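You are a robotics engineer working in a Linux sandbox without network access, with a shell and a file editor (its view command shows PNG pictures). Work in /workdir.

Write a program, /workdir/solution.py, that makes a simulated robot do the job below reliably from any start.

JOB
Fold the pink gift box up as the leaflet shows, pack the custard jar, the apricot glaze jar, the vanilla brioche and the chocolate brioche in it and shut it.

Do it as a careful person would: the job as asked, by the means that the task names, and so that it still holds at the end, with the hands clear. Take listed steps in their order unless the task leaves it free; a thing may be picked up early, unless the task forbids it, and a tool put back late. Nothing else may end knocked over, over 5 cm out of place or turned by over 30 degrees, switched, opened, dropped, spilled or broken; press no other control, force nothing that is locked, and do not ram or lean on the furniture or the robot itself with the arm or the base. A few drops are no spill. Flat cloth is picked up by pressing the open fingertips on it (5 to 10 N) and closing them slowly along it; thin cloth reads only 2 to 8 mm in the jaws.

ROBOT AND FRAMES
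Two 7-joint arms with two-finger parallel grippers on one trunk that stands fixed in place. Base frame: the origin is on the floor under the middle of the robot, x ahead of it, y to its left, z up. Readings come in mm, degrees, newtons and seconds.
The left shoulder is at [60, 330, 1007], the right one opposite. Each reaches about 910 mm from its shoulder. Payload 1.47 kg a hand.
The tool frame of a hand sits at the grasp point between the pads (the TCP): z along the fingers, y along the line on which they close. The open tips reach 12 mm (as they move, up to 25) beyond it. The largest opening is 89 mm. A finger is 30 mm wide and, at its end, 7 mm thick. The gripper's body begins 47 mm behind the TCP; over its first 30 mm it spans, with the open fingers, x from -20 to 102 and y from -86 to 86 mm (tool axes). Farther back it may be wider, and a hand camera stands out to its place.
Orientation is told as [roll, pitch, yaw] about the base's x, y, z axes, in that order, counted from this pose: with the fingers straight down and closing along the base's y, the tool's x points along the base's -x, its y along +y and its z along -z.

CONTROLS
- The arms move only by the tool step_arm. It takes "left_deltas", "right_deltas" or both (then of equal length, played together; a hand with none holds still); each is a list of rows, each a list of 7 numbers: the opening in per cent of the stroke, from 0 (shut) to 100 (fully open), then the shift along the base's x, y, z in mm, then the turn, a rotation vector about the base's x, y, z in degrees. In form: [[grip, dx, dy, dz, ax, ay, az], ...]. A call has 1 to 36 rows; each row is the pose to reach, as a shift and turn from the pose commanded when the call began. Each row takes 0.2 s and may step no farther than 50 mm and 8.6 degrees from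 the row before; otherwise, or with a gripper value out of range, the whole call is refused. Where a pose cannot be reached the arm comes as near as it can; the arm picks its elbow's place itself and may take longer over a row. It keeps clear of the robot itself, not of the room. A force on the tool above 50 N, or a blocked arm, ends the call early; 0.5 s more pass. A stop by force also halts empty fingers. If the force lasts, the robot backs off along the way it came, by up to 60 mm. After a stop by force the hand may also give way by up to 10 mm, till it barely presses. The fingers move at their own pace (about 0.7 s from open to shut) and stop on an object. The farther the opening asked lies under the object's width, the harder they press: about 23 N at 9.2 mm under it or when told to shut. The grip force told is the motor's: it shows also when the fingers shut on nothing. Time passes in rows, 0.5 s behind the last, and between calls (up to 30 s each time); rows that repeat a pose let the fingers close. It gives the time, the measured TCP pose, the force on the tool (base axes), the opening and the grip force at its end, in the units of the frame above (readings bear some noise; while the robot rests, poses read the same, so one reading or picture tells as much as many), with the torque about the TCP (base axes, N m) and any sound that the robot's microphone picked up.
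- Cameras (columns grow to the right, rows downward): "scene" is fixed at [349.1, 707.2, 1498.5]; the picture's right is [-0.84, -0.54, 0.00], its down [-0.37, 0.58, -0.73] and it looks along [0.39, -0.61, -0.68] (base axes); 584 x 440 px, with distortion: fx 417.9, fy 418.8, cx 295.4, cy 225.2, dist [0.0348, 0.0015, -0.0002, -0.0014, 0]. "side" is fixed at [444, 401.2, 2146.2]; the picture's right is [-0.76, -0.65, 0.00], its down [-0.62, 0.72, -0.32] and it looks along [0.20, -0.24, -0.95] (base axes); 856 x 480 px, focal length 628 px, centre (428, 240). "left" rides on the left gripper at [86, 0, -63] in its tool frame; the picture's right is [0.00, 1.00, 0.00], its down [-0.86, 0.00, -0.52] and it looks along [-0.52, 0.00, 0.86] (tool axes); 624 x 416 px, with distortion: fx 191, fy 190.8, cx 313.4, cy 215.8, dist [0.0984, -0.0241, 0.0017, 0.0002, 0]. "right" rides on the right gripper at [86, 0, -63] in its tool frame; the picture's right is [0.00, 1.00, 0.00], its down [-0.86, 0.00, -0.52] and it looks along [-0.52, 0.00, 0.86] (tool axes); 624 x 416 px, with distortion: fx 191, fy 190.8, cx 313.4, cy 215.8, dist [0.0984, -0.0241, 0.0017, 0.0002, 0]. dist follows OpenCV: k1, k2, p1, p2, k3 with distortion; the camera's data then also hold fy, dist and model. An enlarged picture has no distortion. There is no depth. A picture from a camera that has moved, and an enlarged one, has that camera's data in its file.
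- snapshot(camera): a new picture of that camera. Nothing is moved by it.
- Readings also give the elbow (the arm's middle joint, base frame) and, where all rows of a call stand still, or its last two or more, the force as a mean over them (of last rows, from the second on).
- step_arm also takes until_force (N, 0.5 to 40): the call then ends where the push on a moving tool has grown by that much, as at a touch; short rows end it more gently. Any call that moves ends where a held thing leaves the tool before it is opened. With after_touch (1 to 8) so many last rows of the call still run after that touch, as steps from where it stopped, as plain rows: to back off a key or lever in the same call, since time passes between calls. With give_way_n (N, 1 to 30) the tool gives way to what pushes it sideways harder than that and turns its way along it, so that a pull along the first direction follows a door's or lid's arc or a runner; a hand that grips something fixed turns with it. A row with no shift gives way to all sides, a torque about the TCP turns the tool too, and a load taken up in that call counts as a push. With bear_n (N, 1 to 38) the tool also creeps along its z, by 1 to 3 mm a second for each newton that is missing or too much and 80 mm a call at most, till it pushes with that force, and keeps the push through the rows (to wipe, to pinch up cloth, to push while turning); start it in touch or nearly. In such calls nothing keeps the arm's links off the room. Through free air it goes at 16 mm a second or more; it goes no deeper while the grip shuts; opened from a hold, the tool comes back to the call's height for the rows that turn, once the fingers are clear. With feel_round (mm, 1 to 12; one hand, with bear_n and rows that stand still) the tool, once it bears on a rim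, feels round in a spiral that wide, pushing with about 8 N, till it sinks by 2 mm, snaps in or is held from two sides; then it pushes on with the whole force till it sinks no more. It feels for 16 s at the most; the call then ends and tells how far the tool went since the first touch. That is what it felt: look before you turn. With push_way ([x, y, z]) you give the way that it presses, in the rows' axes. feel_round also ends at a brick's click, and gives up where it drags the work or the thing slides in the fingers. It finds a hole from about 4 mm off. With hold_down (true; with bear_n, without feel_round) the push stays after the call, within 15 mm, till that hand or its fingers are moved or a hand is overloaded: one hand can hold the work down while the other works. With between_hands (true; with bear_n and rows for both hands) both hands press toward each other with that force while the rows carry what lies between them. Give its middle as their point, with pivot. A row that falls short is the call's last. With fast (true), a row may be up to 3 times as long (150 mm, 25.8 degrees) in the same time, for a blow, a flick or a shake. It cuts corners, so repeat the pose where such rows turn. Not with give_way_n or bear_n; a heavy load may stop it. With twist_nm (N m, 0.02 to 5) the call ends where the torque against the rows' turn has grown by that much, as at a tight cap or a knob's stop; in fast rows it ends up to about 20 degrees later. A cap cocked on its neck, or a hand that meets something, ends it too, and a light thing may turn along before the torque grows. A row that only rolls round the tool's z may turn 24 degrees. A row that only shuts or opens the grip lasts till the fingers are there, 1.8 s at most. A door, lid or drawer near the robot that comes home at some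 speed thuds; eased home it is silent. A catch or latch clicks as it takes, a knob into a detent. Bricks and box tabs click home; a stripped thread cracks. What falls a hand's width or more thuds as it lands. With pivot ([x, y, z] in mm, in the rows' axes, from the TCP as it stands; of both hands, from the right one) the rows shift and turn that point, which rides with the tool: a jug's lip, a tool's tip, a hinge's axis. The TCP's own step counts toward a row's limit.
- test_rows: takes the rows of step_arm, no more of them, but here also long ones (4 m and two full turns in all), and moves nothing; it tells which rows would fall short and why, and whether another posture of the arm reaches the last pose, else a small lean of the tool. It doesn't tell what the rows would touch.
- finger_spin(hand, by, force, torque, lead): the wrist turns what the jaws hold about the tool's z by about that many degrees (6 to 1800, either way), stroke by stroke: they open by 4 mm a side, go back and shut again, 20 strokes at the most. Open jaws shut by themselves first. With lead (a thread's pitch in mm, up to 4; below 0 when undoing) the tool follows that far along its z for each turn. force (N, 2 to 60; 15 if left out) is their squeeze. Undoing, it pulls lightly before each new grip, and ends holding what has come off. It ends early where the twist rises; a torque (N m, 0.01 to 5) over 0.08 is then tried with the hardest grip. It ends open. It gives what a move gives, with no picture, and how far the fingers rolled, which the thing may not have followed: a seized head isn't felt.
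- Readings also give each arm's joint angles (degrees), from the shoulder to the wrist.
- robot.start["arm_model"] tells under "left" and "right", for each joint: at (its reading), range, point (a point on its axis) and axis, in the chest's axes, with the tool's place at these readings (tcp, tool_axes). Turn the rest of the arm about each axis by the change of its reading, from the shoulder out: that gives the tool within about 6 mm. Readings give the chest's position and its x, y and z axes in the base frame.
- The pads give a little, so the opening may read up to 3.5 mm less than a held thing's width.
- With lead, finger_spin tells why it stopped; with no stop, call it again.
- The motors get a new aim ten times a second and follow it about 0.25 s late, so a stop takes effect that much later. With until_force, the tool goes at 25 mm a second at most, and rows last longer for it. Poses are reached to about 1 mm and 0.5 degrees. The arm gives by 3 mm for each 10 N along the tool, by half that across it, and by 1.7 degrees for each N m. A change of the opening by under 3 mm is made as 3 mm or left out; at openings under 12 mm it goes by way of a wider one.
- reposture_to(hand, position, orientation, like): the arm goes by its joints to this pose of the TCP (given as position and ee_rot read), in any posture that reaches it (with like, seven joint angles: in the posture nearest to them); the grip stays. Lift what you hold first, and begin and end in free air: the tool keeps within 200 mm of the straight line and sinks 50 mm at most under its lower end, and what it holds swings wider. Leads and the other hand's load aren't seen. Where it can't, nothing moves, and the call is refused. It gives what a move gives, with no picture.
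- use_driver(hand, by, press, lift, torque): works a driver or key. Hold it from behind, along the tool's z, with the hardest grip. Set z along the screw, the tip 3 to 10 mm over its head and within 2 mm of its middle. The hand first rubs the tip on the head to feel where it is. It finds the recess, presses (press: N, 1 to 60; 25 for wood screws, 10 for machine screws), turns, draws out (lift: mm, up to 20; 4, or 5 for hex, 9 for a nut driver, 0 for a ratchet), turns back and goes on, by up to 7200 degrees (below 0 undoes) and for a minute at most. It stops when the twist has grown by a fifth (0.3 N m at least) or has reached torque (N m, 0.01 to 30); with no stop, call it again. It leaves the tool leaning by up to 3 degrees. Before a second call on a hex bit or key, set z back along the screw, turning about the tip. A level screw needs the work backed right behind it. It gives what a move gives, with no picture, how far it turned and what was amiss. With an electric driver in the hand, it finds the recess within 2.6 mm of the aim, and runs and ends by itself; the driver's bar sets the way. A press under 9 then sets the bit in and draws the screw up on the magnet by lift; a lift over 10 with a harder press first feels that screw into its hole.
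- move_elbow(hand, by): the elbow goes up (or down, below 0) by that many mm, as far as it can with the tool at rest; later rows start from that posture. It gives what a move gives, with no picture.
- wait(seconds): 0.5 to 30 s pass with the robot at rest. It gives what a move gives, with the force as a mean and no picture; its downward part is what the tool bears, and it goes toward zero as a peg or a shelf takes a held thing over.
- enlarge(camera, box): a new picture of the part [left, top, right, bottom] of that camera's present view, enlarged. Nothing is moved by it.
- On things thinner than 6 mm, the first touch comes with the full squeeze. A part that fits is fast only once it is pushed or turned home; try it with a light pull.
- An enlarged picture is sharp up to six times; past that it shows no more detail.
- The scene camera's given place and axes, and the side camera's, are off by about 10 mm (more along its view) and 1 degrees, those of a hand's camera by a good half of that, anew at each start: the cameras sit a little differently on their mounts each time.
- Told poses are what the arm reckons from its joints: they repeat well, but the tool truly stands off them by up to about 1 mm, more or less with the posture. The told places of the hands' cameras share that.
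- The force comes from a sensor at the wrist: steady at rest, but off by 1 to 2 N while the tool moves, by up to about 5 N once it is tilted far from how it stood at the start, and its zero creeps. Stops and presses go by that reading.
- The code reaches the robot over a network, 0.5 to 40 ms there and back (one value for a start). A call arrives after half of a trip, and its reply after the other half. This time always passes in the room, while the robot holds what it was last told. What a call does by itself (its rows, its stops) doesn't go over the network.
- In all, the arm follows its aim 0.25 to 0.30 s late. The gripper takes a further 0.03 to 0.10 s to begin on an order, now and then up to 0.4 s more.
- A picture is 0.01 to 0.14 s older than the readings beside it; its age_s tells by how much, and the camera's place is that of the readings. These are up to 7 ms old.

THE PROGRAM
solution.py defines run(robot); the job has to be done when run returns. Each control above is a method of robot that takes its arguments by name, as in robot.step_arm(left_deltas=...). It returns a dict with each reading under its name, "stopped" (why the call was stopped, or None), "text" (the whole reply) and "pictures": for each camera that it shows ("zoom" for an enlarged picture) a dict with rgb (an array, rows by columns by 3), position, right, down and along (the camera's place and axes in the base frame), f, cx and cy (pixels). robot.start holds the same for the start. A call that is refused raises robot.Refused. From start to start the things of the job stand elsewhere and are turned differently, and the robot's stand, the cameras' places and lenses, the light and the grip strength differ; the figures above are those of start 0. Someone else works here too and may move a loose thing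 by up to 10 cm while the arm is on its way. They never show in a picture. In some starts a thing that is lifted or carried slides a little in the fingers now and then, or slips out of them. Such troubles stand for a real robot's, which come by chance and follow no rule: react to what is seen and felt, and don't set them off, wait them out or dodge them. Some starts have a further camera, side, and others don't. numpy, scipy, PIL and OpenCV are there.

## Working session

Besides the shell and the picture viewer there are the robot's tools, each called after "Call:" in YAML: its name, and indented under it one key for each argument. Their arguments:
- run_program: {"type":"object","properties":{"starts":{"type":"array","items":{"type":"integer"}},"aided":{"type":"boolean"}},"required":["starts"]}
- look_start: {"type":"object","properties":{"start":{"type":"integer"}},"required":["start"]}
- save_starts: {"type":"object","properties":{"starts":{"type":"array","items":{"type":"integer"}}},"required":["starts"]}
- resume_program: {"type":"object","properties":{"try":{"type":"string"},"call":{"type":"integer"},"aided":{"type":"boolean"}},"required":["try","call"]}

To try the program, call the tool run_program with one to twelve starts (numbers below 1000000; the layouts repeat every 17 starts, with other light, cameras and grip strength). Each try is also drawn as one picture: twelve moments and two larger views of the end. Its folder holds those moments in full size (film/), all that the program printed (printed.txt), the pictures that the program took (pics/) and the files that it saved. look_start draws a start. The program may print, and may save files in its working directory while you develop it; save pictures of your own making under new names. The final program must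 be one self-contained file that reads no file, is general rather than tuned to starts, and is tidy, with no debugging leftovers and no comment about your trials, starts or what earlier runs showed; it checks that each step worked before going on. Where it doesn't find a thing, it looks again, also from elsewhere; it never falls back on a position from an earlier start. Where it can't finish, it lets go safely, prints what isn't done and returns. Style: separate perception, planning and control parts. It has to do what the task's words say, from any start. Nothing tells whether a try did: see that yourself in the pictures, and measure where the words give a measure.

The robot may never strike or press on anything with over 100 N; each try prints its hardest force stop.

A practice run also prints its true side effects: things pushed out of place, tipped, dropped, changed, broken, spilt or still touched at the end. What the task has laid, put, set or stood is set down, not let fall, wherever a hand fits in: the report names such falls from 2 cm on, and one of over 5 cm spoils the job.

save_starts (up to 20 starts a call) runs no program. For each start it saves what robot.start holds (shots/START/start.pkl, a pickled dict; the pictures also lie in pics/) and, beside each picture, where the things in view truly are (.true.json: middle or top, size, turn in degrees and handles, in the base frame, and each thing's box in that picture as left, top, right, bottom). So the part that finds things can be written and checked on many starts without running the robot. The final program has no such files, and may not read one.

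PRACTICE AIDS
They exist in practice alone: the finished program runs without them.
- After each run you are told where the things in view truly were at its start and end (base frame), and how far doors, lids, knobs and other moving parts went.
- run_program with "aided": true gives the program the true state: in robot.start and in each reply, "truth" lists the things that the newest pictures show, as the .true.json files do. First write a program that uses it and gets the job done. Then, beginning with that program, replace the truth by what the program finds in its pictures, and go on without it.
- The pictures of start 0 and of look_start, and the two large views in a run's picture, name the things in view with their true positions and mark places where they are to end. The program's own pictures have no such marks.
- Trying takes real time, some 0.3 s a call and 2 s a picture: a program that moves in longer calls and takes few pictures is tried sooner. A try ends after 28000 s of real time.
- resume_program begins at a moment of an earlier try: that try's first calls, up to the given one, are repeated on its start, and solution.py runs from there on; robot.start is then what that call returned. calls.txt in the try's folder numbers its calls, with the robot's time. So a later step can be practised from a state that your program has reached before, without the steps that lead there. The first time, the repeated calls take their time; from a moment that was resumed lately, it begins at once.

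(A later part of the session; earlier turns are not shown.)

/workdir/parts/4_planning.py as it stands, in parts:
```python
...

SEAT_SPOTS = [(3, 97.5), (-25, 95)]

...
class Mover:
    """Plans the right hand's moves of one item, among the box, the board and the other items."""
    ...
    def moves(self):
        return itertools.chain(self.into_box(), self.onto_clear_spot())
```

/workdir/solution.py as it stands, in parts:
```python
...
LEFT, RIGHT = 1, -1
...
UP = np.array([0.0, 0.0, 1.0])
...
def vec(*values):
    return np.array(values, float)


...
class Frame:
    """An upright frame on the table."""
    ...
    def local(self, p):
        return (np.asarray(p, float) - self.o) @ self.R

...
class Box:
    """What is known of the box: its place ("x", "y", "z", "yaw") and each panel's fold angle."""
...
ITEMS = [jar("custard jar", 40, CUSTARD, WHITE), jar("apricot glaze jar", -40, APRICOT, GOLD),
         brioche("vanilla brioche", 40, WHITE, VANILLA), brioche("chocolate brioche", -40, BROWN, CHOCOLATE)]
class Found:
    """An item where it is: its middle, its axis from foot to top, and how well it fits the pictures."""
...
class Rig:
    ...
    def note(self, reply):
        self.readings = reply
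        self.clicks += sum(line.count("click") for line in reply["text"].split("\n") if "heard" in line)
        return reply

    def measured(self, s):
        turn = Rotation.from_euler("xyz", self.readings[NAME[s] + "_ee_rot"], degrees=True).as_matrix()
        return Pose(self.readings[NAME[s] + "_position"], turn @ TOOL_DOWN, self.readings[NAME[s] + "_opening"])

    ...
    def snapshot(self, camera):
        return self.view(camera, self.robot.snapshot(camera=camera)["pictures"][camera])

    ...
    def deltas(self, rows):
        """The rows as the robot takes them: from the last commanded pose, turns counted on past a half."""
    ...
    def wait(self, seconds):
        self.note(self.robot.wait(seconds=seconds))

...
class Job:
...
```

Call:
run_program:
  starts: [105,103,117,110]
  aided: true

```text
start 105: the program ran to its end; ended at 896 s after 433 calls; force stops 0; side effects: none; picture: runs/094_start105/film.png
truly, at the start (base frame, mm): pink gift box middle [534.0, 247.0, 741.0], turned -75.0 degrees; custard jar middle [516.0, -77.0, 774.0], turned -164.0 degrees; pink gift box inside top [537.0, 248.0, 743.0], turned -75.0 degrees; apricot glaze jar middle [627.0, -139.0, 774.0], turned -164.0 degrees; vanilla brioche middle [602.0, -52.0, 774.0], turned 16.0 degrees; chocolate brioche middle [541.0, -164.0, 774.0], turned 16.0 degrees; pink gift box front wall middle [437.0, 222.0, 741.0], turned to 0.0 degrees (shut 90.0, open 0.0); pink gift box right front ear middle [471.0, 98.0, 741.0], turned to -0.0 degrees (shut 90.0, open 0.0); small serving board middle [571.0, -108.0, 746.0], turned -164.0 degrees; pink gift box right outer wall middle [569.0, 113.0, 741.0], turned to 0.0 degrees (shut 90.0, open 0.0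); pink gift box left front ear middle [406.0, 347.0, 741.0], turned to -0.0 degrees (shut 90.0, open 0.0); pink gift box right wall top middle [579.0, 75.0, 741.0], turned to 0.0 degrees (shut 90.0, open 0.0); pink gift box right inner wall middle [588.0, 38.0, 741.0], turned to 0.0 degrees (shut 90.0, open 0.0); pink gift box left outer wall middle [498.0, 382.0, 741.0], turned to 0.0 degrees (shut 90.0, open 0.0); pink gift box back wall middle [630.0, 272.0, 741.0], turned to -0.0 degrees (shut 90.0, open 0.0); pink gift box right back ear middle [661.0, 148.0, 741.0], turned to 0.0 degrees (shut 90.0, open 0.0)
truly, at the end (base frame, mm): pink gift box middle [516.0, 236.0, 741.0], turned -88.0 degrees; custard jar middle [549.0, 276.0, 765.0], turned 168.0 degrees; pink gift box inside top [520.0, 236.0, 743.0], turned -88.0 degrees; apricot glaze jar middle [552.0, 197.0, 765.0], turned -180.0 degrees; vanilla brioche middle [494.0, 275.0, 765.0], turned -10.0 degrees; chocolate brioche middle [495.0, 195.0, 765.0], turned -1.0 degrees; pink gift box left wall top middle [512.0, 336.0, 812.0], turned to 93.2 degrees (shut 90.0, open 0.0); pink gift box right wall top middle [519.0, 135.0, 812.0], turned to 93.1 degrees (shut 90.0, open 0.0); pink gift box left front ear middle [477.0, 335.0, 776.0], turned to 89.6 degrees (shut 90.0, open 0.0); pink gift box left lid wing middle [514.0, 328.0, 783.0], turned to 89.2 degrees (shut 90.0, open 0.0); pink gift box right front ear middle [483.0, 134.0, 776.0], turned to 89.6 degrees (shut 90.0, open 0.0); pink gift box lid middle [516.0, 236.0, 810.0], turned to 91.3 degrees (shut 90.0, open 0.0); pink gift box left outer wall middle [512.0, 339.0, 777.0], turned to 89.6 degrees (shut 90.0, open 0.0); pink gift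 box left inner wall middle [513.0, 332.0, 777.0], turned to 86.2 degrees (shut 90.0, open 0.0); pink gift box right lid wing middle [520.0, 143.0, 783.0], turned to 89.2 degrees (shut 90.0, open 0.0); pink gift box right outer wall middle [519.0, 132.0, 777.0], turned to 89.6 degrees (shut 90.0, open 0.0)
truly, parts that move: pink gift box front wall turns from 90 (shut) to 0 (open) degrees: 0 at the start, -4.6 to 134.1 on the way, 89.3 at the end; pink gift box right front ear turns from 90 (shut) to 0 (open) degrees: -0 at the start, -0.1 to 140.1 on the way, 89.6 at the end; pink gift box right outer wall turns from 90 (shut) to 0 (open) degrees: 0 at the start, 0 to 90.4 on the way, 89.6 at the end; pink gift box left front ear turns from 90 (shut) to 0 (open) degrees: -0 at the start, -0.1 to 138.7 on the way, 89.6 at the end; pink gift box right wall top turns from 90 (shut) to 0 (open) degrees: 0 at the start, 0 to 99.3 on the way, 93.1 at the end; pink gift box right inner wall turns from 90 (shut) to 0 (open) degrees: 0 at the start, 0 to 100.7 on the way, 86.3 at the end; pink gift box left outer wall turns from 90 (shut) to 0 (open) degrees: 0 at the start, 0 to 90.4 on the way, 89.6 at the end; pink gift box back wall turns from 90 (shut) to 0 (open) degrees: -0 at the start, -0.9 to 137.6 on the way, 90.9 at the end
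that pose from this posture; short by 0.0 mm and 4.0 degrees)
  peek preseat #211 Lt=79.9 Li=99.4 [-0.2  0.  -0.6] [-0.9 -0.8  4.3] [0.0, 2.8]
  peek seat 7.377781213311096 z842.1 #212 Lt=94.3 Li=85.1 [-0.8 -1.2  2.1] [0.  0.3 2.2] [0.0, 2.8]
  peek preseat #214 Lt=94.3 Li=85.1 [-0.3  0.2 -0.3] [-0.1 -0.3  0.5] [0.0, 2.8]
  peek seat 7.877781213311096 z841.6 #215 Lt=94.7 Li=85.0 [-1.7 -0.5  4.6] [-0.5 -0.7  0.6] [0.0, 2.8]
== 6 done: folding the left wall resume 223 t=515
   #232 test right hand would fall short: 9, 10 (row 8: the arm is stretched; short by 9.0 mm and 10.0 degrees; another posture of the arm reaches the last pose)
   #234 test right hand would fall short: 9, 10 (row 8: the arm is stretched; short by 9.0 mm and 10.0 degrees; another posture of the arm reaches the last pose)
   #243 step stopped in row 36 (right hand): the held thing left the tool; 
   #245 step heard: click, click
  peek preseat #248 Rt=79.6 Ri=99.7 [-0.2 -0.4  6.4] [ 0.  -0.1  0.4] [2.8, 0.0]
  peek seat 6.877781213311096 z842.6 #249 Rt=92.3 Ri=87.1 [ 0.1 -1.3 -0.2] [-1.2 -0.4  2.6] [2.8, 0.0]
  peek preseat #251 Rt=92.3 Ri=87.1 [-0.4 -1.6  0.2] [ 0.1 -0.1  0.1] [2.8, 0.0]
  peek seat 7.077781213311141 z842.4 #252 Rt=93.2 Ri=86.2 [-0.4 -1.4 -0.5] [0.3 0.6 2. ] [2.8, 0.0]
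== 7 done: folding the right wall resume 265 t=601
   search cus 0.85 [518, -77, 775] t0 true [516, -77, 774] t0 others 3
   move #275 [516 -75 779] tilt 40 40 to [568 276 767]
   inside ['cus 0.79 t0 [-2. -1.]']
== 8 done: packing the custard jar resume 289 t=645
   search apr 0.75 [628, -139, 775] t0 true [627, -138, 774] t0 others 3
   move #299 [ 628 -137  779] tilt 40 40 to [567 198 767]
   inside ['apr 0.83 t0 [0. 1.]', 'cus 0.82 t0 [-2. -1.]']
== 9 done: packing the apricot glaze jar resume 313 t=684
   search van 0.62 [603, -52, 775] t0 true [602, -52, 774] t0 others 3
   move #323 [601 -52 779] tilt 25 25 to [512 276 767]
   inside ['apr 0.85 t0 [-1.  2.]', 'cus 0.81 t0 [-3. -0.]', 'van 0.61 t0 [1. 1.]']
== 10 done: packing the vanilla brioche resume 336 t=719
   search cho 0.67 [541, -162, 775] t0 true [541, -164, 774] t0 others 3
   move #347 [ 541 -164  779] tilt 25 25 to [510 200 767]
   inside ['apr 0.83 t0 [0. 3.]', 'cus 0.82 t0 [-2. -1.]', 'van 0.61 t0 [4. 1.]', 'cho 0.52 t0 [1. 4.]']
== 11 done: packing the chocolate brioche resume 360 t=752
== 12 done: folding the tuck flap resume 384 t=808
== 13 done: folding the lid's wings resume 401 t=841
== 14 done: shutting the lid resume 433 t=896

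start 103: the program ran to its end; ended at 825 s after 429 calls; force stops 0; side effects: gb chocolate on the floor; gb chocolate was dropped, not set down; chocolate brioche was let fall 73 cm into its place; picture: runs/094_start103/film.png
truly, at the start (base frame, mm): pink gift box middle [588.0, 241.0, 741.0], turned -142.0 degrees; custard jar middle [520.0, -201.0, 774.0], turned -140.0 degrees; pink gift box inside top [591.0, 238.0, 743.0], turned -142.0 degrees; apricot glaze jar middle [647.0, -213.0, 774.0], turned -140.0 degrees; vanilla brioche middle [589.0, -144.0, 774.0], turned 40.0 degrees; chocolate brioche middle [577.0, -271.0, 774.0], turned 40.0 degrees; pink gift box right front ear middle [427.0, 240.0, 741.0], turned to -0.0 degrees (shut 90.0, open 0.0); pink gift box right outer wall middle [478.0, 156.0, 741.0], turned to 0.0 degrees (shut 90.0, open 0.0); pink gift box right wall top middle [447.0, 132.0, 741.0], turned to 0.0 degrees (shut 90.0, open 0.0); pink gift box front wall middle [528.0, 319.0, 741.0], turned to 0.0 degrees (shut 90.0, open 0.0); pink gift box right inner wall middle [417.0, 109.0, 741.0], turned to 0.0 degrees (shut 90.0, open 0.0); pink gift box right back ear middle [546.0, 84.0, 741.0], turned to 0.0 degrees (shut 90.0, open 0.0); pink gift box back wall middle [649.0, 162.0, 741.0], turned to -0.0 degrees (shut 90.0, open 0.0); pink gift box left front ear middle [631.0, 397.0, 741.0], turned to -0.0 degrees (shut 90.0, open 0.0); pink gift box left outer wall middle [699.0, 325.0, 741.0], turned to 0.0 degrees (shut 90.0, open 0.0); pink gift box right lid wing middle [615.0, 11.0, 741.0], turned to 0.0 degrees (shut 90.0, open 0.0)
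truly, at the end (base frame, mm): pink gift box middle [529.0, 170.0, 741.0], turned -92.0 degrees; custard jar middle [560.0, 210.0, 765.0], turned -167.0 degrees; pink gift box inside top [533.0, 170.0, 743.0], turned -92.0 degrees; apricot glaze jar middle [564.0, 133.0, 765.0], turned -151.0 degrees; vanilla brioche middle [509.0, 212.0, 765.0], turned 19.0 degrees; chocolate brioche middle [320.0, -7.0, 22.0], turned 148.0 degrees; small serving board middle [583.0, -207.0, 746.0], turned -140.0 degrees; pink gift box left lid wing middle [610.0, 286.0, 874.0], turned to -5.1 degrees (shut 90.0, open 0.0); pink gift box left wall top middle [533.0, 270.0, 812.0], turned to 94.6 degrees (shut 90.0, open 0.0); pink gift box right lid wing middle [600.0, 49.0, 875.0], turned to 0.0 degrees (shut 90.0, open 0.0); pink gift box left front ear middle [498.0, 271.0, 776.0], turned to 89.6 degrees (shut 90.0, open 0.0); pink gift box left outer wall middle [533.0, 273.0, 777.0], turned to 89.6 degrees (shut 90.0, open 0.0); pink gift box left inner wall middle [533.0, 266.0, 777.0], turned to 84.8 degrees (shut 90.0, open 0.0); pink gift box tuck flap middle [618.0, 167.0, 967.0], turned to -0.0 degrees (shut 90.0, open 0.0); pink gift box left back ear middle [568.0, 269.0, 776.0], turned to 89.6 degrees (shut 90.0, open 0.0); pink gift box right wall top middle [526.0, 70.0, 812.0], turned to 94.0 degrees (shut 90.0, open 0.0)
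truly, parts that move: pink gift box right front ear turns from 90 (shut) to 0 (open) degrees: -0 at the start, -0.9 to 141.7 on the way, 89.6 at the end; pink gift box right outer wall turns from 90 (shut) to 0 (open) degrees: 0 at the start, 0 to 90.4 on the way, 89.6 at the end; pink gift box right wall top turns from 90 (shut) to 0 (open) degrees: 0 at the start, 0 to 99.3 on the way, 94 at the end; pink gift box front wall turns from 90 (shut) to 0 (open) degrees: 0 at the start, -4.3 to 134.7 on the way, 90.1 at the end; pink gift box right inner wall turns from 90 (shut) to 0 (open) degrees: 0 at the start, 0 to 100.6 on the way, 85.4 at the end; pink gift box right back ear turns from 90 (shut) to 0 (open) degrees: 0 at the start, -1.3 to 142.9 on the way, 89.6 at the end; pink gift box back wall turns from 90 (shut) to 0 (open) degrees: -0 at the start, -0.8 to 138.1 on the way, 89.3 at the end; pink gift box left front ear turns from 90 (shut) to 0 (open) degrees: -0 at the start, -0.9 to 139 on the way, 89.6 at the end
k, click
  peek preseat #248 Rt=79.8 Ri=99.5 [-0.2  2.5  5.1] [ 0.5 -0.2  0.6] [3.2, 0.0]
  peek seat 7.077744113046947 z840.9 #249 Rt=93.9 Ri=85.5 [ 0.3  0.8 -0.3] [ 0.4 -0.5  4.3] [2.9, 0.0]
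  peek preseat #251 Rt=93.9 Ri=85.5 [ 0.   0.7 -0.1] [ 0.5 -0.4  0.6] [2.9, 0.0]
  peek seat None z828.8 #252 Rt=94.9 Ri=85.2 [ 2.1 -1.7 -1.5] [-6.8 -0.7 20.7] [2.9, 0.0]
== 7 done: folding the right wall resume 265 t=595
   search cus 0.84 [522, -201, 773] t0 true [520, -201, 774] t0 others 3
   move #276 [ 522 -197  778] tilt 40 40 to [566 205 766]
   inside ['cus 0.84 t0 [-5. -1.]']
== 8 done: packing the custard jar resume 290 t=640
   search apr 0.75 [647, -213, 773] t0 true [647, -213, 774] t0 others 3
   move #300 [ 647 -211  778] tilt 40 40 to [565 129 766]
   inside ['apr 0.86 t0 [1. 4.]', 'cus 0.84 t0 [-5. -1.]']
== 9 done: packing the apricot glaze jar resume 314 t=678
   search van 0.58 [590, -144, 773] t0 true [589, -144, 774] t0 others 3
   move #324 [ 590 -142  778] tilt 25 25 to [510 208 766]
   inside ['apr 0.86 t0 [2. 3.]', 'cus 0.83 t0 [-4. -0.]', 'van 0.62 t0 [1. 0.]']
== 10 done: packing the vanilla brioche resume 337 t=711
   search cho 0.61 [579, -268, 773] t0 true [577, -271, 774] t0 others 3
   move #348 [ 579 -268  778] tilt 25 25 to [507 132 766]
   #351 step stopped in row 4 (right hand): the held thing left the tool; 
   #352 step stopped in row 1 (right hand): the held thing left the tool; 
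   #353 step stopped in row 1 (right hand): the held thing left the tool; 
   #354 step stopped in row 1 (right hand): the held thing left the tool; 
   #357 step stopped in row 17 (right hand): the held thing left the tool; 
Trouble in packing the chocolate brioche: stopped in row 17 (right hand): the held thing left the tool; the commanded pose is now the measured one
   TROUBLE at call 357 lines [1922, 2189, 1901]
   #358 step heard: thud
   inside ['apr 0.88 t0 [2. 3.]', 'van 0.64 t0 [1. 0.]', 'cus 0.62 t0 [-4. -0.]']
Trouble in packing the chocolate brioche: the chocolate brioche is not found
   TROUBLE at call 381 lines [1919, 1880, 2184]
   inside ['apr 0.89 t0 [2. 3.]', 'van 0.67 t0 [1. 0.]', 'cus 0.65 t0 [-4. -2.]']
Trouble in packing the chocolate brioche: the chocolate brioche is not found
   TROUBLE at call 404 lines [1919, 1880, 2184]
   inside ['apr 0.89 t0 [2. 3.]', 'van 0.67 t0 [1. 0.]', 'cus 0.65 t0 [-4. -0.]']
Trouble in packing the chocolate brioche: the chocolate brioche is not found
   TROUBLE at call 428 lines [1919, 1880, 2184]

start 117: the program ran to its end; ended at 928 s after 441 calls; force stops 0; side effects: none; picture: runs/094_start117/film.png
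truly, at the start (base frame, mm): pink gift box middle [552.0, 134.0, 741.0], turned -116.0 degrees; custard jar middle [660.0, -205.0, 774.0], turned -165.0 degrees; pink gift box inside top [555.0, 133.0, 743.0], turned -116.0 degrees; apricot glaze jar middle [770.0, -268.0, 774.0], turned -165.0 degrees; vanilla brioche middle [747.0, -181.0, 774.0], turned 15.0 degrees; chocolate brioche middle [683.0, -292.0, 774.0], turned 15.0 degrees; pink gift box front wall middle [462.0, 178.0, 741.0], turned to 0.0 degrees (shut 90.0, open 0.0); pink gift box right front ear middle [407.0, 61.0, 741.0], turned to -0.0 degrees (shut 90.0, open 0.0); pink gift box left front ear middle [519.0, 293.0, 741.0], turned to -0.0 degrees (shut 90.0, open 0.0); pink gift box right outer wall middle [491.0, 9.0, 741.0], turned to 0.0 degrees (shut 90.0, open 0.0); pink gift box right wall top middle [474.0, -26.0, 741.0], turned to 0.0 degrees (shut 90.0, open 0.0); pink gift box left outer wall middle [612.0, 260.0, 741.0], turned to 0.0 degrees (shut 90.0, open 0.0); pink gift box back wall middle [641.0, 91.0, 741.0], turned to -0.0 degrees (shut 90.0, open 0.0); pink gift box right inner wall middle [458.0, -60.0, 741.0], turned to 0.0 degrees (shut 90.0, open 0.0); pink gift box left wall top middle [629.0, 295.0, 741.0], turned to 0.0 degrees (shut 90.0, open 0.0); pink gift box right back ear middle [584.0, -24.0, 741.0], turned to 0.0 degrees (shut 90.0, open 0.0)
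truly, at the end (base frame, mm): pink gift box middle [520.0, 119.0, 741.0], turned -89.0 degrees; custard jar middle [548.0, 157.0, 765.0], turned -172.0 degrees; pink gift box inside top [524.0, 119.0, 743.0], turned -89.0 degrees; apricot glaze jar middle [552.0, 82.0, 765.0], turned 160.0 degrees; vanilla brioche middle [497.0, 160.0, 765.0], turned 4.0 degrees; chocolate brioche middle [497.0, 78.0, 765.0], turned 13.0 degrees; pink gift box left wall top middle [518.0, 219.0, 812.0], turned to 92.4 degrees (shut 90.0, open 0.0); pink gift box right wall top middle [521.0, 19.0, 812.0], turned to 94.1 degrees (shut 90.0, open 0.0); pink gift box right front ear middle [486.0, 18.0, 776.0], turned to 89.6 degrees (shut 90.0, open 0.0); pink gift box left front ear middle [482.0, 218.0, 776.0], turned to 89.6 degrees (shut 90.0, open 0.0); pink gift box left lid wing middle [519.0, 211.0, 783.0], turned to 89.2 degrees (shut 90.0, open 0.0); pink gift box lid middle [520.0, 119.0, 810.0], turned to 91.4 degrees (shut 90.0, open 0.0); pink gift box right lid wing middle [522.0, 26.0, 783.0], turned to 89.2 degrees (shut 90.0, open 0.0); pink gift box left outer wall middle [518.0, 222.0, 777.0], turned to 89.6 degrees (shut 90.0, open 0.0); pink gift box left inner wall middle [518.0, 215.0, 777.0], turned to 87.0 degrees (shut 90.0, open 0.0); pink gift box right outer wall middle [522.0, 15.0, 777.0], turned to 89.6 degrees (shut 90.0, open 0.0)
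truly, parts that move: pink gift box front wall turns from 90 (shut) to 0 (open) degrees: 0 at the start, -4.7 to 134.3 on the way, 89.3 at the end; pink gift box right front ear turns from 90 (shut) to 0 (open) degrees: -0 at the start, -0.4 to 141.7 on the way, 89.6 at the end; pink gift box left front ear turns from 90 (shut) to 0 (open) degrees: -0 at the start, -0.4 to 141.7 on the way, 89.6 at the end; pink gift box right outer wall turns from 90 (shut) to 0 (open) degrees: 0 at the start, 0 to 90.4 on the way, 89.6 at the end; pink gift box right wall top turns from 90 (shut) to 0 (open) degrees: 0 at the start, 0 to 99.4 on the way, 94.1 at the end; pink gift box left outer wall turns from 90 (shut) to 0 (open) degrees: 0 at the start, 0 to 90.3 on the way, 89.6 at the end; pink gift box back wall turns from 90 (shut) to 0 (open) degrees: -0 at the start, -1 to 138.3 on the way, 90.7 at the end; pink gift box right inner wall turns from 90 (shut) to 0 (open) degrees: 0 at the start, 0 to 100.5 on the way, 85.3 at the end
 [5.1, -0.3, -4.3, -0.3, 0.3, 0.5]), ('s', [-0.2, 8.6, 7.7, 0.3, -0.4, 0.5])]
== 1 done: finding the blank and the board resume 25 t=40
== 2 done: folding the back wall resume 76 t=162
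== 3 done: folding the front wall resume 95 t=234
== 4 done: folding the left ears resume 135 t=327
== 5 done: folding the right ears resume 167 t=406
   #209 step heard: click, click
  peek preseat #212 Lt=79.9 Li=99.5 [-0.8  0.7  0.1] [-0.7  0.4  3.5] [0.0, 2.9]
  peek seat 6.877892513990673 z841.9 #213 Lt=93.1 Li=86.3 [-0.1  0.6  2.2] [0.2 0.5 0.8] [0.0, 2.9]
  peek preseat #215 Lt=93.1 Li=86.3 [-0.8  0.6  0.5] [-0.4  0.8 -0.7] [0.0, 2.9]
  peek seat 7.7778925139906505 z841.0 #216 Lt=93.3 Li=86.1 [-1.6  0.7  4.9] [ 0.   0.8 -0.6] [0.0, 2.9]
== 6 done: folding the left wall resume 224 t=518
   #241 step heard: click, click
  peek preseat #244 Rt=79.9 Ri=99.5 [-1.9  2.1  5.2] [-0.5  0.8 -0.3] [3.1, 0.0]
  peek seat 6.077892513990605 z842.7 #245 Rt=93.2 Ri=86.2 [-1.   1.2 -0.1] [-0.8  0.2  2.1] [3.1, 0.0]
  peek preseat #247 Rt=93.2 Ri=86.2 [-1.2  0.9 -0.3] [-0.1  0.4 -0.2] [2.9, 0.0]
  peek seat 9.077892513990605 z839.7 #248 Rt=94.2 Ri=85.2 [-0.7 -1.2  0.1] [-0.8  3.4  0. ] [2.9, 0.0]
== 7 done: folding the right wall resume 261 t=600
   search cus 0.86 [661, -204, 774] t0 true [660, -205, 774] t0 others 3
   move #272 [ 663 -202  779] tilt 40 40 to [565 160 767]
   inside ['cus 0.88 t0 [-3. -4.]']
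== 8 done: packing the custard jar resume 286 t=648
   search apr 0.70 [772, -268, 774] t0 true [770, -268, 774] t0 others 3
   search apr 0.79 [734, -243, 774] t0 true [733, -244, 774] t0 others 3
   move #305 [ 736 -241  779] tilt 40 40 to [564  82 767]
   inside ['cus 0.88 t0 [-5. -4.]', 'apr 0.88 t0 [-2.  4.]']
== 9 done: packing the apricot glaze jar resume 319 t=701
   search van 0.69 [748, -182, 774] t0 true [747, -181, 774] t0 others 3
   move #329 [ 748 -182  779] tilt 25 25 to [509 160 767]
   inside ['apr 0.90 t0 [-1.  4.]', 'cus 0.89 t0 [-4. -3.]', 'van 0.56 t0 [0. 1.]']
== 10 done: packing the vanilla brioche resume 342 t=738
   search cho 0.66 [685, -291, 774] t0 true [683, -292, 774] t0 others 3
   move #352 [ 685 -291  779] tilt 25 25 to [506  85 767]
   inside ['cus 0.89 t0 [-3. -4.]', 'apr 0.88 t0 [-2.  4.]', 'van 0.46 t0 [-1.  1.]', 'cho 0.39 t0 [0. 3.]']
== 11 done: packing the chocolate brioche resume 365 t=773
== 12 done: folding the tuck flap resume 391 t=840
== 13 done: folding the lid's wings resume 409 t=875
== 14 done: shutting the lid resume 441 t=928

start 110: the program ran to its end; ended at 923 s after 438 calls; force stops 0; side effects: none; picture: runs/094_start110/film.png
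truly, at the start (base frame, mm): pink gift box middle [523.0, 218.0, 741.0], turned -128.0 degrees; custard jar middle [641.0, -337.0, 774.0], turned -53.0 degrees; pink gift box inside top [526.0, 215.0, 743.0], turned -128.0 degrees; apricot glaze jar middle [658.0, -211.0, 774.0], turned -53.0 degrees; vanilla brioche middle [587.0, -266.0, 774.0], turned 127.0 degrees; chocolate brioche middle [713.0, -282.0, 774.0], turned 127.0 degrees; pink gift box right outer wall middle [437.0, 108.0, 741.0], turned to 0.0 degrees (shut 90.0, open 0.0); pink gift box right wall top middle [414.0, 77.0, 741.0], turned to 0.0 degrees (shut 90.0, open 0.0); pink gift box right front ear middle [366.0, 176.0, 741.0], turned to -0.0 degrees (shut 90.0, open 0.0); pink gift box right inner wall middle [390.0, 47.0, 741.0], turned to 0.0 degrees (shut 90.0, open 0.0); pink gift box right back ear middle [521.0, 56.0, 741.0], turned to 0.0 degrees (shut 90.0, open 0.0); pink gift box front wall middle [444.0, 279.0, 741.0], turned to 0.0 degrees (shut 90.0, open 0.0); pink gift box back wall middle [601.0, 157.0, 741.0], turned to -0.0 degrees (shut 90.0, open 0.0); pink gift box right lid wing middle [606.0, 3.0, 741.0], turned to 0.0 degrees (shut 90.0, open 0.0); pink gift box lid middle [679.0, 97.0, 741.0], turned to 0.0 degrees (shut 90.0, open 0.0); pink gift box left outer wall middle [608.0, 328.0, 741.0], turned to 0.0 degrees (shut 90.0, open 0.0)
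truly, at the end (base frame, mm): pink gift box middle [473.0, 121.0, 741.0], turned -89.0 degrees; custard jar middle [509.0, 161.0, 765.0], turned -50.0 degrees; pink gift box inside top [477.0, 121.0, 743.0], turned -89.0 degrees; apricot glaze jar middle [508.0, 82.0, 765.0], turned -62.0 degrees; vanilla brioche middle [449.0, 162.0, 765.0], turned 123.0 degrees; chocolate brioche middle [451.0, 82.0, 765.0], turned 125.0 degrees; pink gift box left wall top middle [472.0, 221.0, 812.0], turned to 92.6 degrees (shut 90.0, open 0.0); pink gift box right wall top middle [474.0, 21.0, 812.0], turned to 93.8 degrees (shut 90.0, open 0.0); pink gift box left front ear middle [437.0, 221.0, 776.0], turned to 89.6 degrees (shut 90.0, open 0.0); pink gift box right front ear middle [439.0, 21.0, 776.0], turned to 89.6 degrees (shut 90.0, open 0.0); pink gift box left lid wing middle [474.0, 214.0, 783.0], turned to 89.2 degrees (shut 90.0, open 0.0); pink gift box lid middle [474.0, 121.0, 810.0], turned to 91.4 degrees (shut 90.0, open 0.0); pink gift box left outer wall middle [472.0, 225.0, 777.0], turned to 89.6 degrees (shut 90.0, open 0.0); pink gift box left inner wall middle [472.0, 218.0, 777.0], turned to 86.8 degrees (shut 90.0, open 0.0); pink gift box right lid wing middle [475.0, 29.0, 783.0], turned to 89.2 degrees (shut 90.0, open 0.0); pink gift box right outer wall middle [474.0, 18.0, 777.0], turned to 89.6 degrees (shut 90.0, open 0.0)
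truly, parts that move: pink gift box right outer wall turns from 90 (shut) to 0 (open) degrees: 0 at the start, 0 to 90.4 on the way, 89.6 at the end; pink gift box right wall top turns from 90 (shut) to 0 (open) degrees: 0 at the start, 0 to 99 on the way, 93.8 at the end; pink gift box right front ear turns from 90 (shut) to 0 (open) degrees: -0 at the start, -2.9 to 143.2 on the way, 89.6 at the end; pink gift box right inner wall turns from 90 (shut) to 0 (open) degrees: 0 at the start, 0 to 100.7 on the way, 85.6 at the end; pink gift box right back ear turns from 90 (shut) to 0 (open) degrees: 0 at the start, -1.2 to 142.2 on the way, 89.6 at the end; pink gift box front wall turns from 90 (shut) to 0 (open) degrees: 0 at the start, -4.7 to 136 on the way, 89.3 at the end; pink gift box back wall turns from 90 (shut) to 0 (open) degrees: -0 at the start, -1 to 137.7 on the way, 90.7 at the end; pink gift box right lid wing turns from 90 (shut) to 0 (open) degrees: 0 at the start, -0.3 to 97.6 on the way, 89.2 at the end
esume 169 t=409
   #212 step heard: click, click
   #213 step left hand out of reach, approached as far as the arm can: row 1 (row 1: the arm can't take that pose from this posture; short by 0.0 mm and 4.0 degrees)
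  peek preseat #216 Lt=79.8 Li=99.5 [-0.8 -0.5 -0.2] [-1.5 -0.1  1.7] [0.0, 2.8]
  peek seat 6.8777441130469015 z842.2 #217 Lt=93.3 Li=86.1 [-2.  -0.8  3.4] [-0.6 -0.1 -1.5] [0.0, 2.8]
  peek preseat #219 Lt=93.3 Li=86.1 [-0.7 -0.2 -0.5] [-0.6 -0.1 -2.5] [0.0, 2.8]
  peek seat 7.67774411304697 z841.4 #220 Lt=93.3 Li=86.1 [-1.5  0.2  3.5] [-1.2 -0.4 -2.3] [0.0, 2.8]
== 6 done: folding the left wall resume 228 t=522
   #245 step heard: click, click
   #246 step right hand out of reach, approached as far as the arm can: row 1 (row 1: the arm can't take that pose from this posture; short by 0.0 mm and 5.0 degrees)
  peek preseat #249 Rt=79.6 Ri=99.7 [-0.5  0.8  5.2] [-0.5  0.1 -2. ] [2.8, 0.0]
  peek seat 7.577744113046947 z841.5 #250 Rt=94.0 Ri=85.4 [ 0.6 -0.4 -1.2] [-2.3 -0.8  2. ] [2.8, 0.0]
  peek preseat #252 Rt=94.0 Ri=85.4 [-0.1 -0.5  0.2] [-0.6  0.1 -1.8] [2.8, 0.0]
  peek seat None z829.5 #253 Rt=94.0 Ri=85.4 [ 1.  -2.9 -1.3] [-6.  -0.3 21.4] [2.8, 0.0]
== 7 done: folding the right wall resume 266 t=607
   search cus 0.85 [643, -337, 774] t0 true [641, -337, 774] t0 others 3
   move #277 [ 641 -337  779] tilt 40 40 to [525 159 767]
   inside ['cus 0.86 t0 [ 3. -1.]']
== 8 done: packing the custard jar resume 291 t=655
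   search apr 0.68 [659, -212, 774] t0 true [658, -211, 774] t0 others 3
   move #301 [ 657 -212  779] tilt 40 40 to [524  81 767]
   inside ['cus 0.86 t0 [ 3. -1.]', 'apr 0.79 t0 [1. 1.]']
== 9 done: packing the apricot glaze jar resume 315 t=694
   search van 0.65 [587, -267, 774] t0 true [587, -266, 774] t0 others 3
   move #325 [ 587 -265  779] tilt 25 25 to [468 160 767]
   #328 step stopped in row 4 (right hand): the held thing left the tool; 
   inside ['cus 0.86 t0 [ 3. -1.]', 'apr 0.76 t0 [2. 2.]', 'van 0.43 t0 [0. 1.]']
== 10 done: packing the vanilla brioche resume 339 t=731
   search cho 0.56 [713, -284, 774] t0 true [713, -282, 774] t0 others 3
   move #349 [ 713 -282  779] tilt 25 25 to [466  84 767]
   inside ['cus 0.85 t0 [ 3. -1.]', 'apr 0.79 t0 [1. 1.]', 'van 0.41 t0 [-1.  1.]', 'cho 0.32 t0 [-1.  1.]']
== 11 done: packing the chocolate brioche resume 362 t=766
== 12 done: folding the tuck flap resume 388 t=832
== 13 done: folding the lid's wings resume 406 t=871
== 14 done: shutting the lid resume 438 t=923
```

```bash
cd /workdir; for r in 089_start110 090_start103 091_start105 093_start13; do echo == $r; cut -c1-220 runs/$r/printed.txt | head -40; done; sed -n 349,360p runs/094_start103/calls.txt
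```

```text
== 089_start110
step_arm t716.0 w 76.0 g 0.0 F [-0.9, 0.2, -1.3] p [707.2, -283.6, 790.9] []
     [713.0, -282.0, 774.0] 0 127.0
     [713.0, -282.0, 774.0] 0 127.0
step_arm t717.6 w 44.4 g 6.0 F [-1.2, 0.1, 0.2] p [707.1, -283.5, 791.6] []
     [713.0, -282.0, 774.0] 0 128.0
     [713.0, -282.0, 774.0] 0 128.0
wait t719.2 w 44.4 g 6.6 F [-0.8, 0.1, 0.6] p [707.1, -283.5, 791.6] []
     [713.0, -282.0, 774.0] 0 128.0
step_arm t720.2 w 44.4 g 6.2 F [-1.1, 0.0, -1.8] p [707.3, -283.5, 798.5] []
     [713.0, -282.0, 781.0] 0 128.0
     [713.0, -282.0, 781.0] 0 128.0
step_arm t721.0 w 44.4 g 5.5 F [-1.1, 0.3, -2.0] p [706.7, -283.6, 818.1] []
     [713.0, -282.0, 800.0] 0 128.0
     [713.0, -282.0, 801.0] 0 128.0
step_arm t721.9 w 44.4 g 5.3 F [-1.0, 0.3, -2.3] p [706.9, -283.5, 838.3] []
     [713.0, -282.0, 821.0] 0 128.0
     [713.0, -282.0, 821.0] 0 128.0
step_arm t722.7 w 44.4 g 5.9 F [-0.7, 0.1, -2.0] p [706.7, -283.7, 858.0] []
     [713.0, -282.0, 840.0] 0 128.0
     [713.0, -282.0, 841.0] 0 128.0
wait t726.3 w 44.4 g 6.1 F [-0.9, 0.4, -1.9] p [707.0, -283.7, 858.8] []
     [713.0, -282.0, 841.0] 0 128.0
     [713.0, -282.0, 841.0] 0 128.0
== 090_start103
step_arm t718.7 w 76.0 g 0.2 F [0.8, -0.2, 0.6] p [572.0, -269.8, 790.4] []
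     [577.0, -271.0, 774.0] 0 40.0
     [577.0, -271.0, 774.0] 0 40.0
step_arm t721.0 w 47.6 g 0.0 F [0.5, -0.1, 0.7] p [571.2, -270.2, 790.1] []
     [578.0, -270.0, 774.0] 0 41.0
     [578.0, -270.0, 774.0] 0 41.0
wait t722.5 w 48.7 g 9.5 F [0.6, -0.2, 0.8] p [572.2, -270.3, 790.5] []
     [579.0, -270.0, 774.0] 0 41.0
step_arm t724.2 w 46.4 g 3.5 F [0.5, 0.0, 0.3] p [571.7, -269.9, 798.1] []
     [579.0, -269.0, 781.0] 0 41.0
     [579.0, -269.0, 781.0] 0 41.0
step_arm t725.0 w 46.4 g 3.7 F [0.8, 0.1, 0.1] p [571.5, -270.5, 818.0] []
     [578.0, -270.0, 801.0] 0 40.0
     [578.0, -270.0, 801.0] 0 40.0
step_arm t726.6 w 46.4 g 2.9 F [0.7, 0.1, 0.2] p [572.7, -271.1, 838.1] []
     [579.0, -270.0, 822.0] 0 41.0
     [579.0, -270.0, 822.0] 0 41.0
step_arm t727.4 w 46.4 g 3.6 F [0.8, -0.1, 0.2] p [572.4, -270.7, 857.9] []
     [579.0, -270.0, 841.0] 0 41.0
     [579.0, -270.0, 841.0] 0 41.0
wait t731.0 w 46.4 g 3.2 F [0.9, 0.1, 0.2] p [572.6, -270.7, 858.3] []
     [579.0, -270.0, 842.0] 0 41.0
     [579.0, -270.0, 842.0] 0 41.0
== 091_start105
step_arm t663.2 w 44.8 g 5.5 F [-0.4, -0.5, 2.5] p [596.5, -55.8, 791.8] [ 32.  29.  -4. 120.  12.   6.  -9.] []
     [603.0, -52.0, 774.0] 0 16.0
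step_arm t664.1 w 44.8 g 4.9 F [0.3, -0.1, -0.5] p [596.3, -55.7, 799.2] [ 32.  28.  -4. 120.  11.   7.  -9.] []
     [603.0, -52.0, 781.0] 0 16.0
step_arm t666.2 w 42.0 g 0.0 F [0.1, -0.1, 0.4] p [525.2, -3.2, 864.8] [ 67.  18. -30. 124. -12.  20.  42.] ['stopped in row 7 (right hand): the held thing left the tool; the commanded pose is now the measured one']
     [600.0, 89.0, 765.0] 72 -52.0
a thing slipped time: 666.2
left_position: [391.8, 500.7, 1081.8]
left_ee_rot: [0.2, 0.0, 180.0]
left_wrist_force: [0.5, -0.6, -0.5]
left_ft_torque: [0.08, 0.08, 0.0]
left_opening: 0.0
left_gripper_force: 21.2
left_joint angles: [-2.5, -21.9, -20.0, 118.3, -7.3, 82.6, -20.2]
left_elbow: [-4.1, 345.2, 1297.1]
right_position: [525.2, -3.2, 864.8]
right_ee_rot: [0.0, 24.5, -173.0]
right_wrist_force: [0.1, -0.1, 0.4]
right_ft_torque: [0.01, 0.06, 0.01]
right_opening: 42.0
right_gripper_force: 0.0
right_joint angles: [66.8, 17.6, -30.4, 124.0, -11.7, 20.2, 42.5]
right_elbow: [136.2, -220.0, 1273.0]
right joints allow a turn about the tool's z of: [180.0, -240.0]
chest position: [-0.0, -0.1, 1006.7]
chest axes: [[1.0, 0.0, 0.0], [0.0, 1.0, 0.0], [0.0, 0.0, 1.0]]
stopped in row 7 (right hand): the held thing left the tool; the commanded pose is now the measured one
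     [601.0, 89.0, 764.0] 72 -45.0
== 093_start13
custa opt 0 tilt 50 -30 way1.0 None (44.4, 25.3) 16 exp 80/39 true 90 -51.0 [ 0  0 -5]
Traceback (most recent call last):
  File "solution.py", line 2098, in run
    rig.go({RIGHT:rig.aim[RIGHT].shifted(8*UP)},mm=4,carrying=True); rig.go({RIGHT:move.onward},mm=28,carrying=True)
                                                                     ~~~~~~^^^^^^^^^^^^^^^^^^^^^^^^^^^^^^^^^^^^^^^^^
  File "solution.py", line 1397, in go
    raise trouble_of(reply)
<run_path>.Slipped: a thing slipped
349 727.1 s step_arm
350 729.7 s step_arm
351 731.2 s step_arm
352 732.7 s step_arm
353 733.8 s step_arm
354 735.1 s step_arm
355 736.1 s step_arm
356 739.8 s step_arm
357 741.2 s step_arm
358 742.3 s step_arm
359 744.9 s step_arm
360 744.9 s snapshot
```

View /workdir/runs/094_start103/film.png

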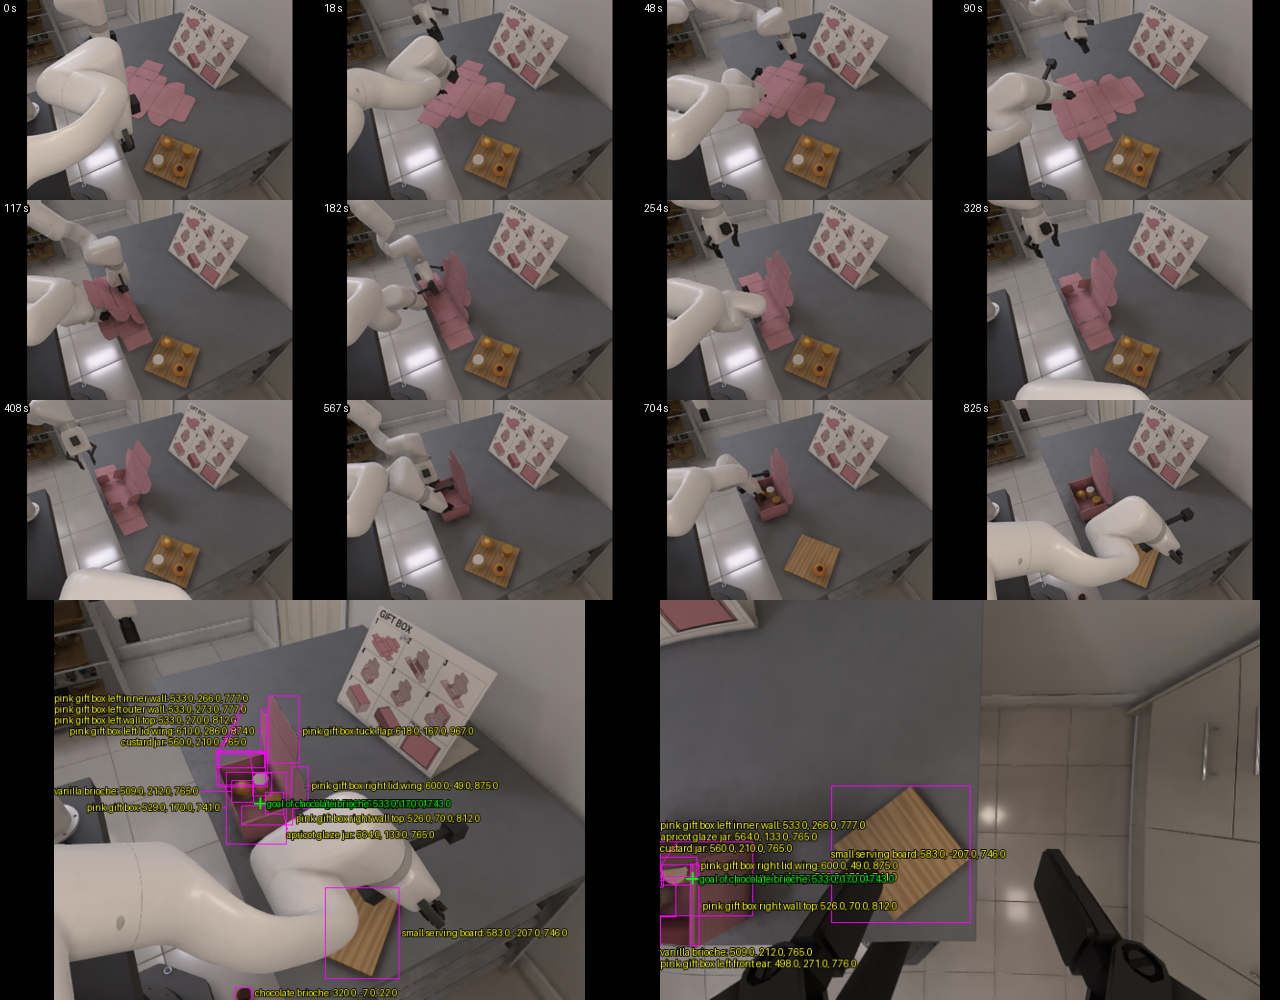

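```bash
cd /workdir && cat runs/088_start103/printed.txt runs/088_start105/printed.txt | cut -c1-200; sed -i 's/SEAT_SPOTS = \[(3, 97.5), (-25, 95)\]/SEAT_SPOTS = [(3, 98), (-25, 100.5)]/' parts/4_planning.py
cat > /tmp/h2.py <<'E'

import pickle
def run(robot):
    job=Job(robot); rig=job.rig; d=pickle.loads(STATE); rig.mounts=d["mounts"]; job.box=Box(d["box"]); job.table=Frame(*d["table"]); job.board=d["board"]
    it=ITEMS[3]; rig.sent[RIGHT].w=45; rig.aim[RIGHT].w=45; rig.sent[LEFT].w=0; fr=job.box.frame
    move=next(Mover(rig.arm[RIGHT],job.table,job.board,job.box,Found(it,vec(579,-268,773),UP,1),[]).moves())
    rows=rig.rows(rig.sent,{RIGHT:move.onward},28,8); print(len(rows),[round(fr.local(r[RIGHT].p)[1]) for r in rows])
    def show(k):
        r=robot.snapshot(camera="right"); t=[t for t in r["truth"] if t["name"]==it.name]; m=rig.measured(RIGHT)
        print(k,"t",rig.readings["time"],"w",m.w,"g",rig.readings["right_gripper_force"],np.round(fr.local(m.p)),t and (np.round((t[0]["centre"]-m.p)@m.R).tolist(),np.round(fr.local(t[0]["centre"])).tolist(),t[0]["tilt"]),rig.readings["stopped"] if k else "")
    show(0); done=0
    for k in (12,14,15,16,17,18,19,21):
        r=rig.note(robot.step_arm(**rig.deltas(rows[done:k]))); rig.sent.update(rows[k-1]); done=k; show(k)
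        if r["stopped"]: break
    for _ in range(3): rig.wait(0.5); show(99) 
E
cat parts/[1-7]_*.py /tmp/h2.py > solution.py; python3 -c "print('STATE=',repr(open('runs/094_start103/state10.pkl','rb').read()))" >> solution.py
```

```text
Trouble in packing the chocolate brioche: a thing slipped
Trouble in packing the chocolate brioche: the chocolate brioche is not found
Trouble in packing the chocolate brioche: the chocolate brioche is not found
Trouble in packing the chocolate brioche: the chocolate brioche is not found
Not done: packing the chocolate brioche, folding the tuck flap, folding the lid's wings, shutting the lid
Trouble in packing the vanilla brioche: a thing slipped
Trouble in packing the vanilla brioche: the vanilla brioche is no longer where it was
Trouble in packing the vanilla brioche: the vanilla brioche is no longer where it was
Trouble in packing the vanilla brioche: the vanilla brioche is not found
Not done: packing the vanilla brioche, packing the chocolate brioche, folding the tuck flap, folding the lid's wings, shutting the lid
```

Call:
resume_program:
  try: "094_start103"
  call: 355
  aided: true

```text
start 103: the program ran to its end; ended at 748 s after 23 calls; force stops 0; side effects: gb chocolate is still touched; picture: runs/095_start103/film.png
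truly, at the start (base frame, mm): pink gift box middle [588.0, 241.0, 741.0], turned -142.0 degrees; custard jar middle [520.0, -201.0, 774.0], turned -140.0 degrees; pink gift box inside top [591.0, 238.0, 743.0], turned -142.0 degrees; apricot glaze jar middle [647.0, -213.0, 774.0], turned -140.0 degrees; vanilla brioche middle [589.0, -144.0, 774.0], turned 40.0 degrees; chocolate brioche middle [577.0, -271.0, 774.0], turned 40.0 degrees; pink gift box right front ear middle [427.0, 240.0, 741.0], turned to -0.0 degrees (shut 90.0, open 0.0); pink gift box right outer wall middle [478.0, 156.0, 741.0], turned to 0.0 degrees (shut 90.0, open 0.0); pink gift box right wall top middle [447.0, 132.0, 741.0], turned to 0.0 degrees (shut 90.0, open 0.0); pink gift box front wall middle [528.0, 319.0, 741.0], turned to 0.0 degrees (shut 90.0, open 0.0); pink gift box right inner wall middle [417.0, 109.0, 741.0], turned to 0.0 degrees (shut 90.0, open 0.0); pink gift box right back ear middle [546.0, 84.0, 741.0], turned to 0.0 degrees (shut 90.0, open 0.0); pink gift box back wall middle [649.0, 162.0, 741.0], turned to -0.0 degrees (shut 90.0, open 0.0); pink gift box left front ear middle [631.0, 397.0, 741.0], turned to -0.0 degrees (shut 90.0, open 0.0); pink gift box left outer wall middle [699.0, 325.0, 741.0], turned to 0.0 degrees (shut 90.0, open 0.0); pink gift box right lid wing middle [615.0, 11.0, 741.0], turned to 0.0 degrees (shut 90.0, open 0.0)
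truly, at the end (base frame, mm): pink gift box middle [529.0, 170.0, 741.0], turned -92.0 degrees; custard jar middle [560.0, 210.0, 765.0], turned -167.0 degrees; pink gift box inside top [533.0, 170.0, 743.0], turned -92.0 degrees; apricot glaze jar middle [564.0, 133.0, 765.0], turned -151.0 degrees; vanilla brioche middle [509.0, 212.0, 765.0], turned 19.0 degrees; chocolate brioche middle [507.0, 132.0, 812.0], turned 32.0 degrees; pink gift box right wall top middle [526.0, 70.0, 812.0], turned to 94.0 degrees (shut 90.0, open 0.0); pink gift box front wall middle [465.0, 172.0, 777.0], turned to 90.1 degrees (shut 90.0, open 0.0); pink gift box right front ear middle [491.0, 71.0, 776.0], turned to 89.6 degrees (shut 90.0, open 0.0); pink gift box right inner wall middle [526.0, 74.0, 777.0], turned to 85.4 degrees (shut 90.0, open 0.0); pink gift box right outer wall middle [526.0, 66.0, 777.0], turned to 89.6 degrees (shut 90.0, open 0.0); pink gift box right back ear middle [561.0, 69.0, 776.0], turned to 89.6 degrees (shut 90.0, open 0.0); pink gift box back wall middle [594.0, 168.0, 777.0], turned to 89.3 degrees (shut 90.0, open 0.0); pink gift box lid middle [604.0, 167.0, 874.0], turned to -8.1 degrees (shut 90.0, open 0.0); pink gift box right lid wing middle [600.0, 49.0, 875.0], turned to 0.0 degrees (shut 90.0, open 0.0); pink gift box left wall top middle [533.0, 270.0, 812.0], turned to 94.6 degrees (shut 90.0, open 0.0)
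truly, parts that move: pink gift box right front ear turns from 90 (shut) to 0 (open) degrees: -0 at the start, -0.9 to 141.7 on the way, 89.6 at the end; pink gift box right outer wall turns from 90 (shut) to 0 (open) degrees: 0 at the start, 0 to 90.4 on the way, 89.6 at the end; pink gift box right wall top turns from 90 (shut) to 0 (open) degrees: 0 at the start, 0 to 99.3 on the way, 94 at the end; pink gift box front wall turns from 90 (shut) to 0 (open) degrees: 0 at the start, -4.3 to 134.7 on the way, 90.1 at the end; pink gift box right inner wall turns from 90 (shut) to 0 (open) degrees: 0 at the start, 0 to 100.6 on the way, 85.4 at the end; pink gift box right back ear turns from 90 (shut) to 0 (open) degrees: 0 at the start, -1.3 to 142.9 on the way, 89.6 at the end; pink gift box back wall turns from 90 (shut) to 0 (open) degrees: -0 at the start, -0.8 to 138.1 on the way, 89.3 at the end; pink gift box left front ear turns from 90 (shut) to 0 (open) degrees: -0 at the start, -0.9 to 139 on the way, 89.6 at the end
23 [-439, -439, -439, -414, -390, -366, -342, -317, -293, -269, -244, -220, -194, -169, -143, -117, -91, -66, -40, -40, -40, -40, -40]
0 t 736.1 w 45.5 g 4.2 [  57. -439.   58.] ([-2.0, 0.0, 16.0], [63.0, -438.0, 43.0], 0) 
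12 t 739.2 w 45.5 g 3.9 [ -30. -221.  126.] ([-2.0, -1.0, 16.0], [-25.0, -221.0, 111.0], 0) None
14 t 740.1 w 45.5 g 4.0 [ -30. -169.  127.] ([-3.0, -0.0, 19.0], [-25.0, -168.0, 109.0], 3) None
15 t 740.9 w 45.5 g 4.0 [ -30. -143.  127.] ([-2.0, -1.0, 18.0], [-24.0, -142.0, 109.0], 3) None
16 t 741.7 w 45.5 g 4.3 [ -30. -117.  127.] ([-3.0, -1.0, 18.0], [-24.0, -116.0, 109.0], 3) None
17 t 742.4 w 45.5 g 4.3 [-30. -92. 126.] ([-2.0, 0.0, 18.0], [-24.0, -92.0, 109.0], 3) None
18 t 743.2 w 45.5 g 3.7 [-29. -66. 127.] ([-3.0, -1.0, 19.0], [-24.0, -65.0, 109.0], 3) None
19 t 744.0 w 45.5 g 3.8 [-30. -41. 126.] ([-2.0, -0.0, 18.0], [-25.0, -40.0, 109.0], 3) None
21 t 745.0 w 45.5 g 3.9 [-26. -40.  92.] ([-3.0, -1.0, 19.0], [-21.0, -39.0, 74.0], 3) None
99 t 746.0 w 45.5 g 4.0 [-27. -41.  90.] ([-3.0, -0.0, 18.0], [-22.0, -40.0, 73.0], 3) None
99 t 747.0 w 45.5 g 3.4 [-27. -41.  90.] ([-3.0, -0.0, 18.0], [-22.0, -40.0, 73.0], 3) None
99 t 748.0 w 45.5 g 3.6 [-27. -41.  90.] ([-3.0, -0.0, 18.0], [-22.0, -40.0, 73.0], 3) None
```

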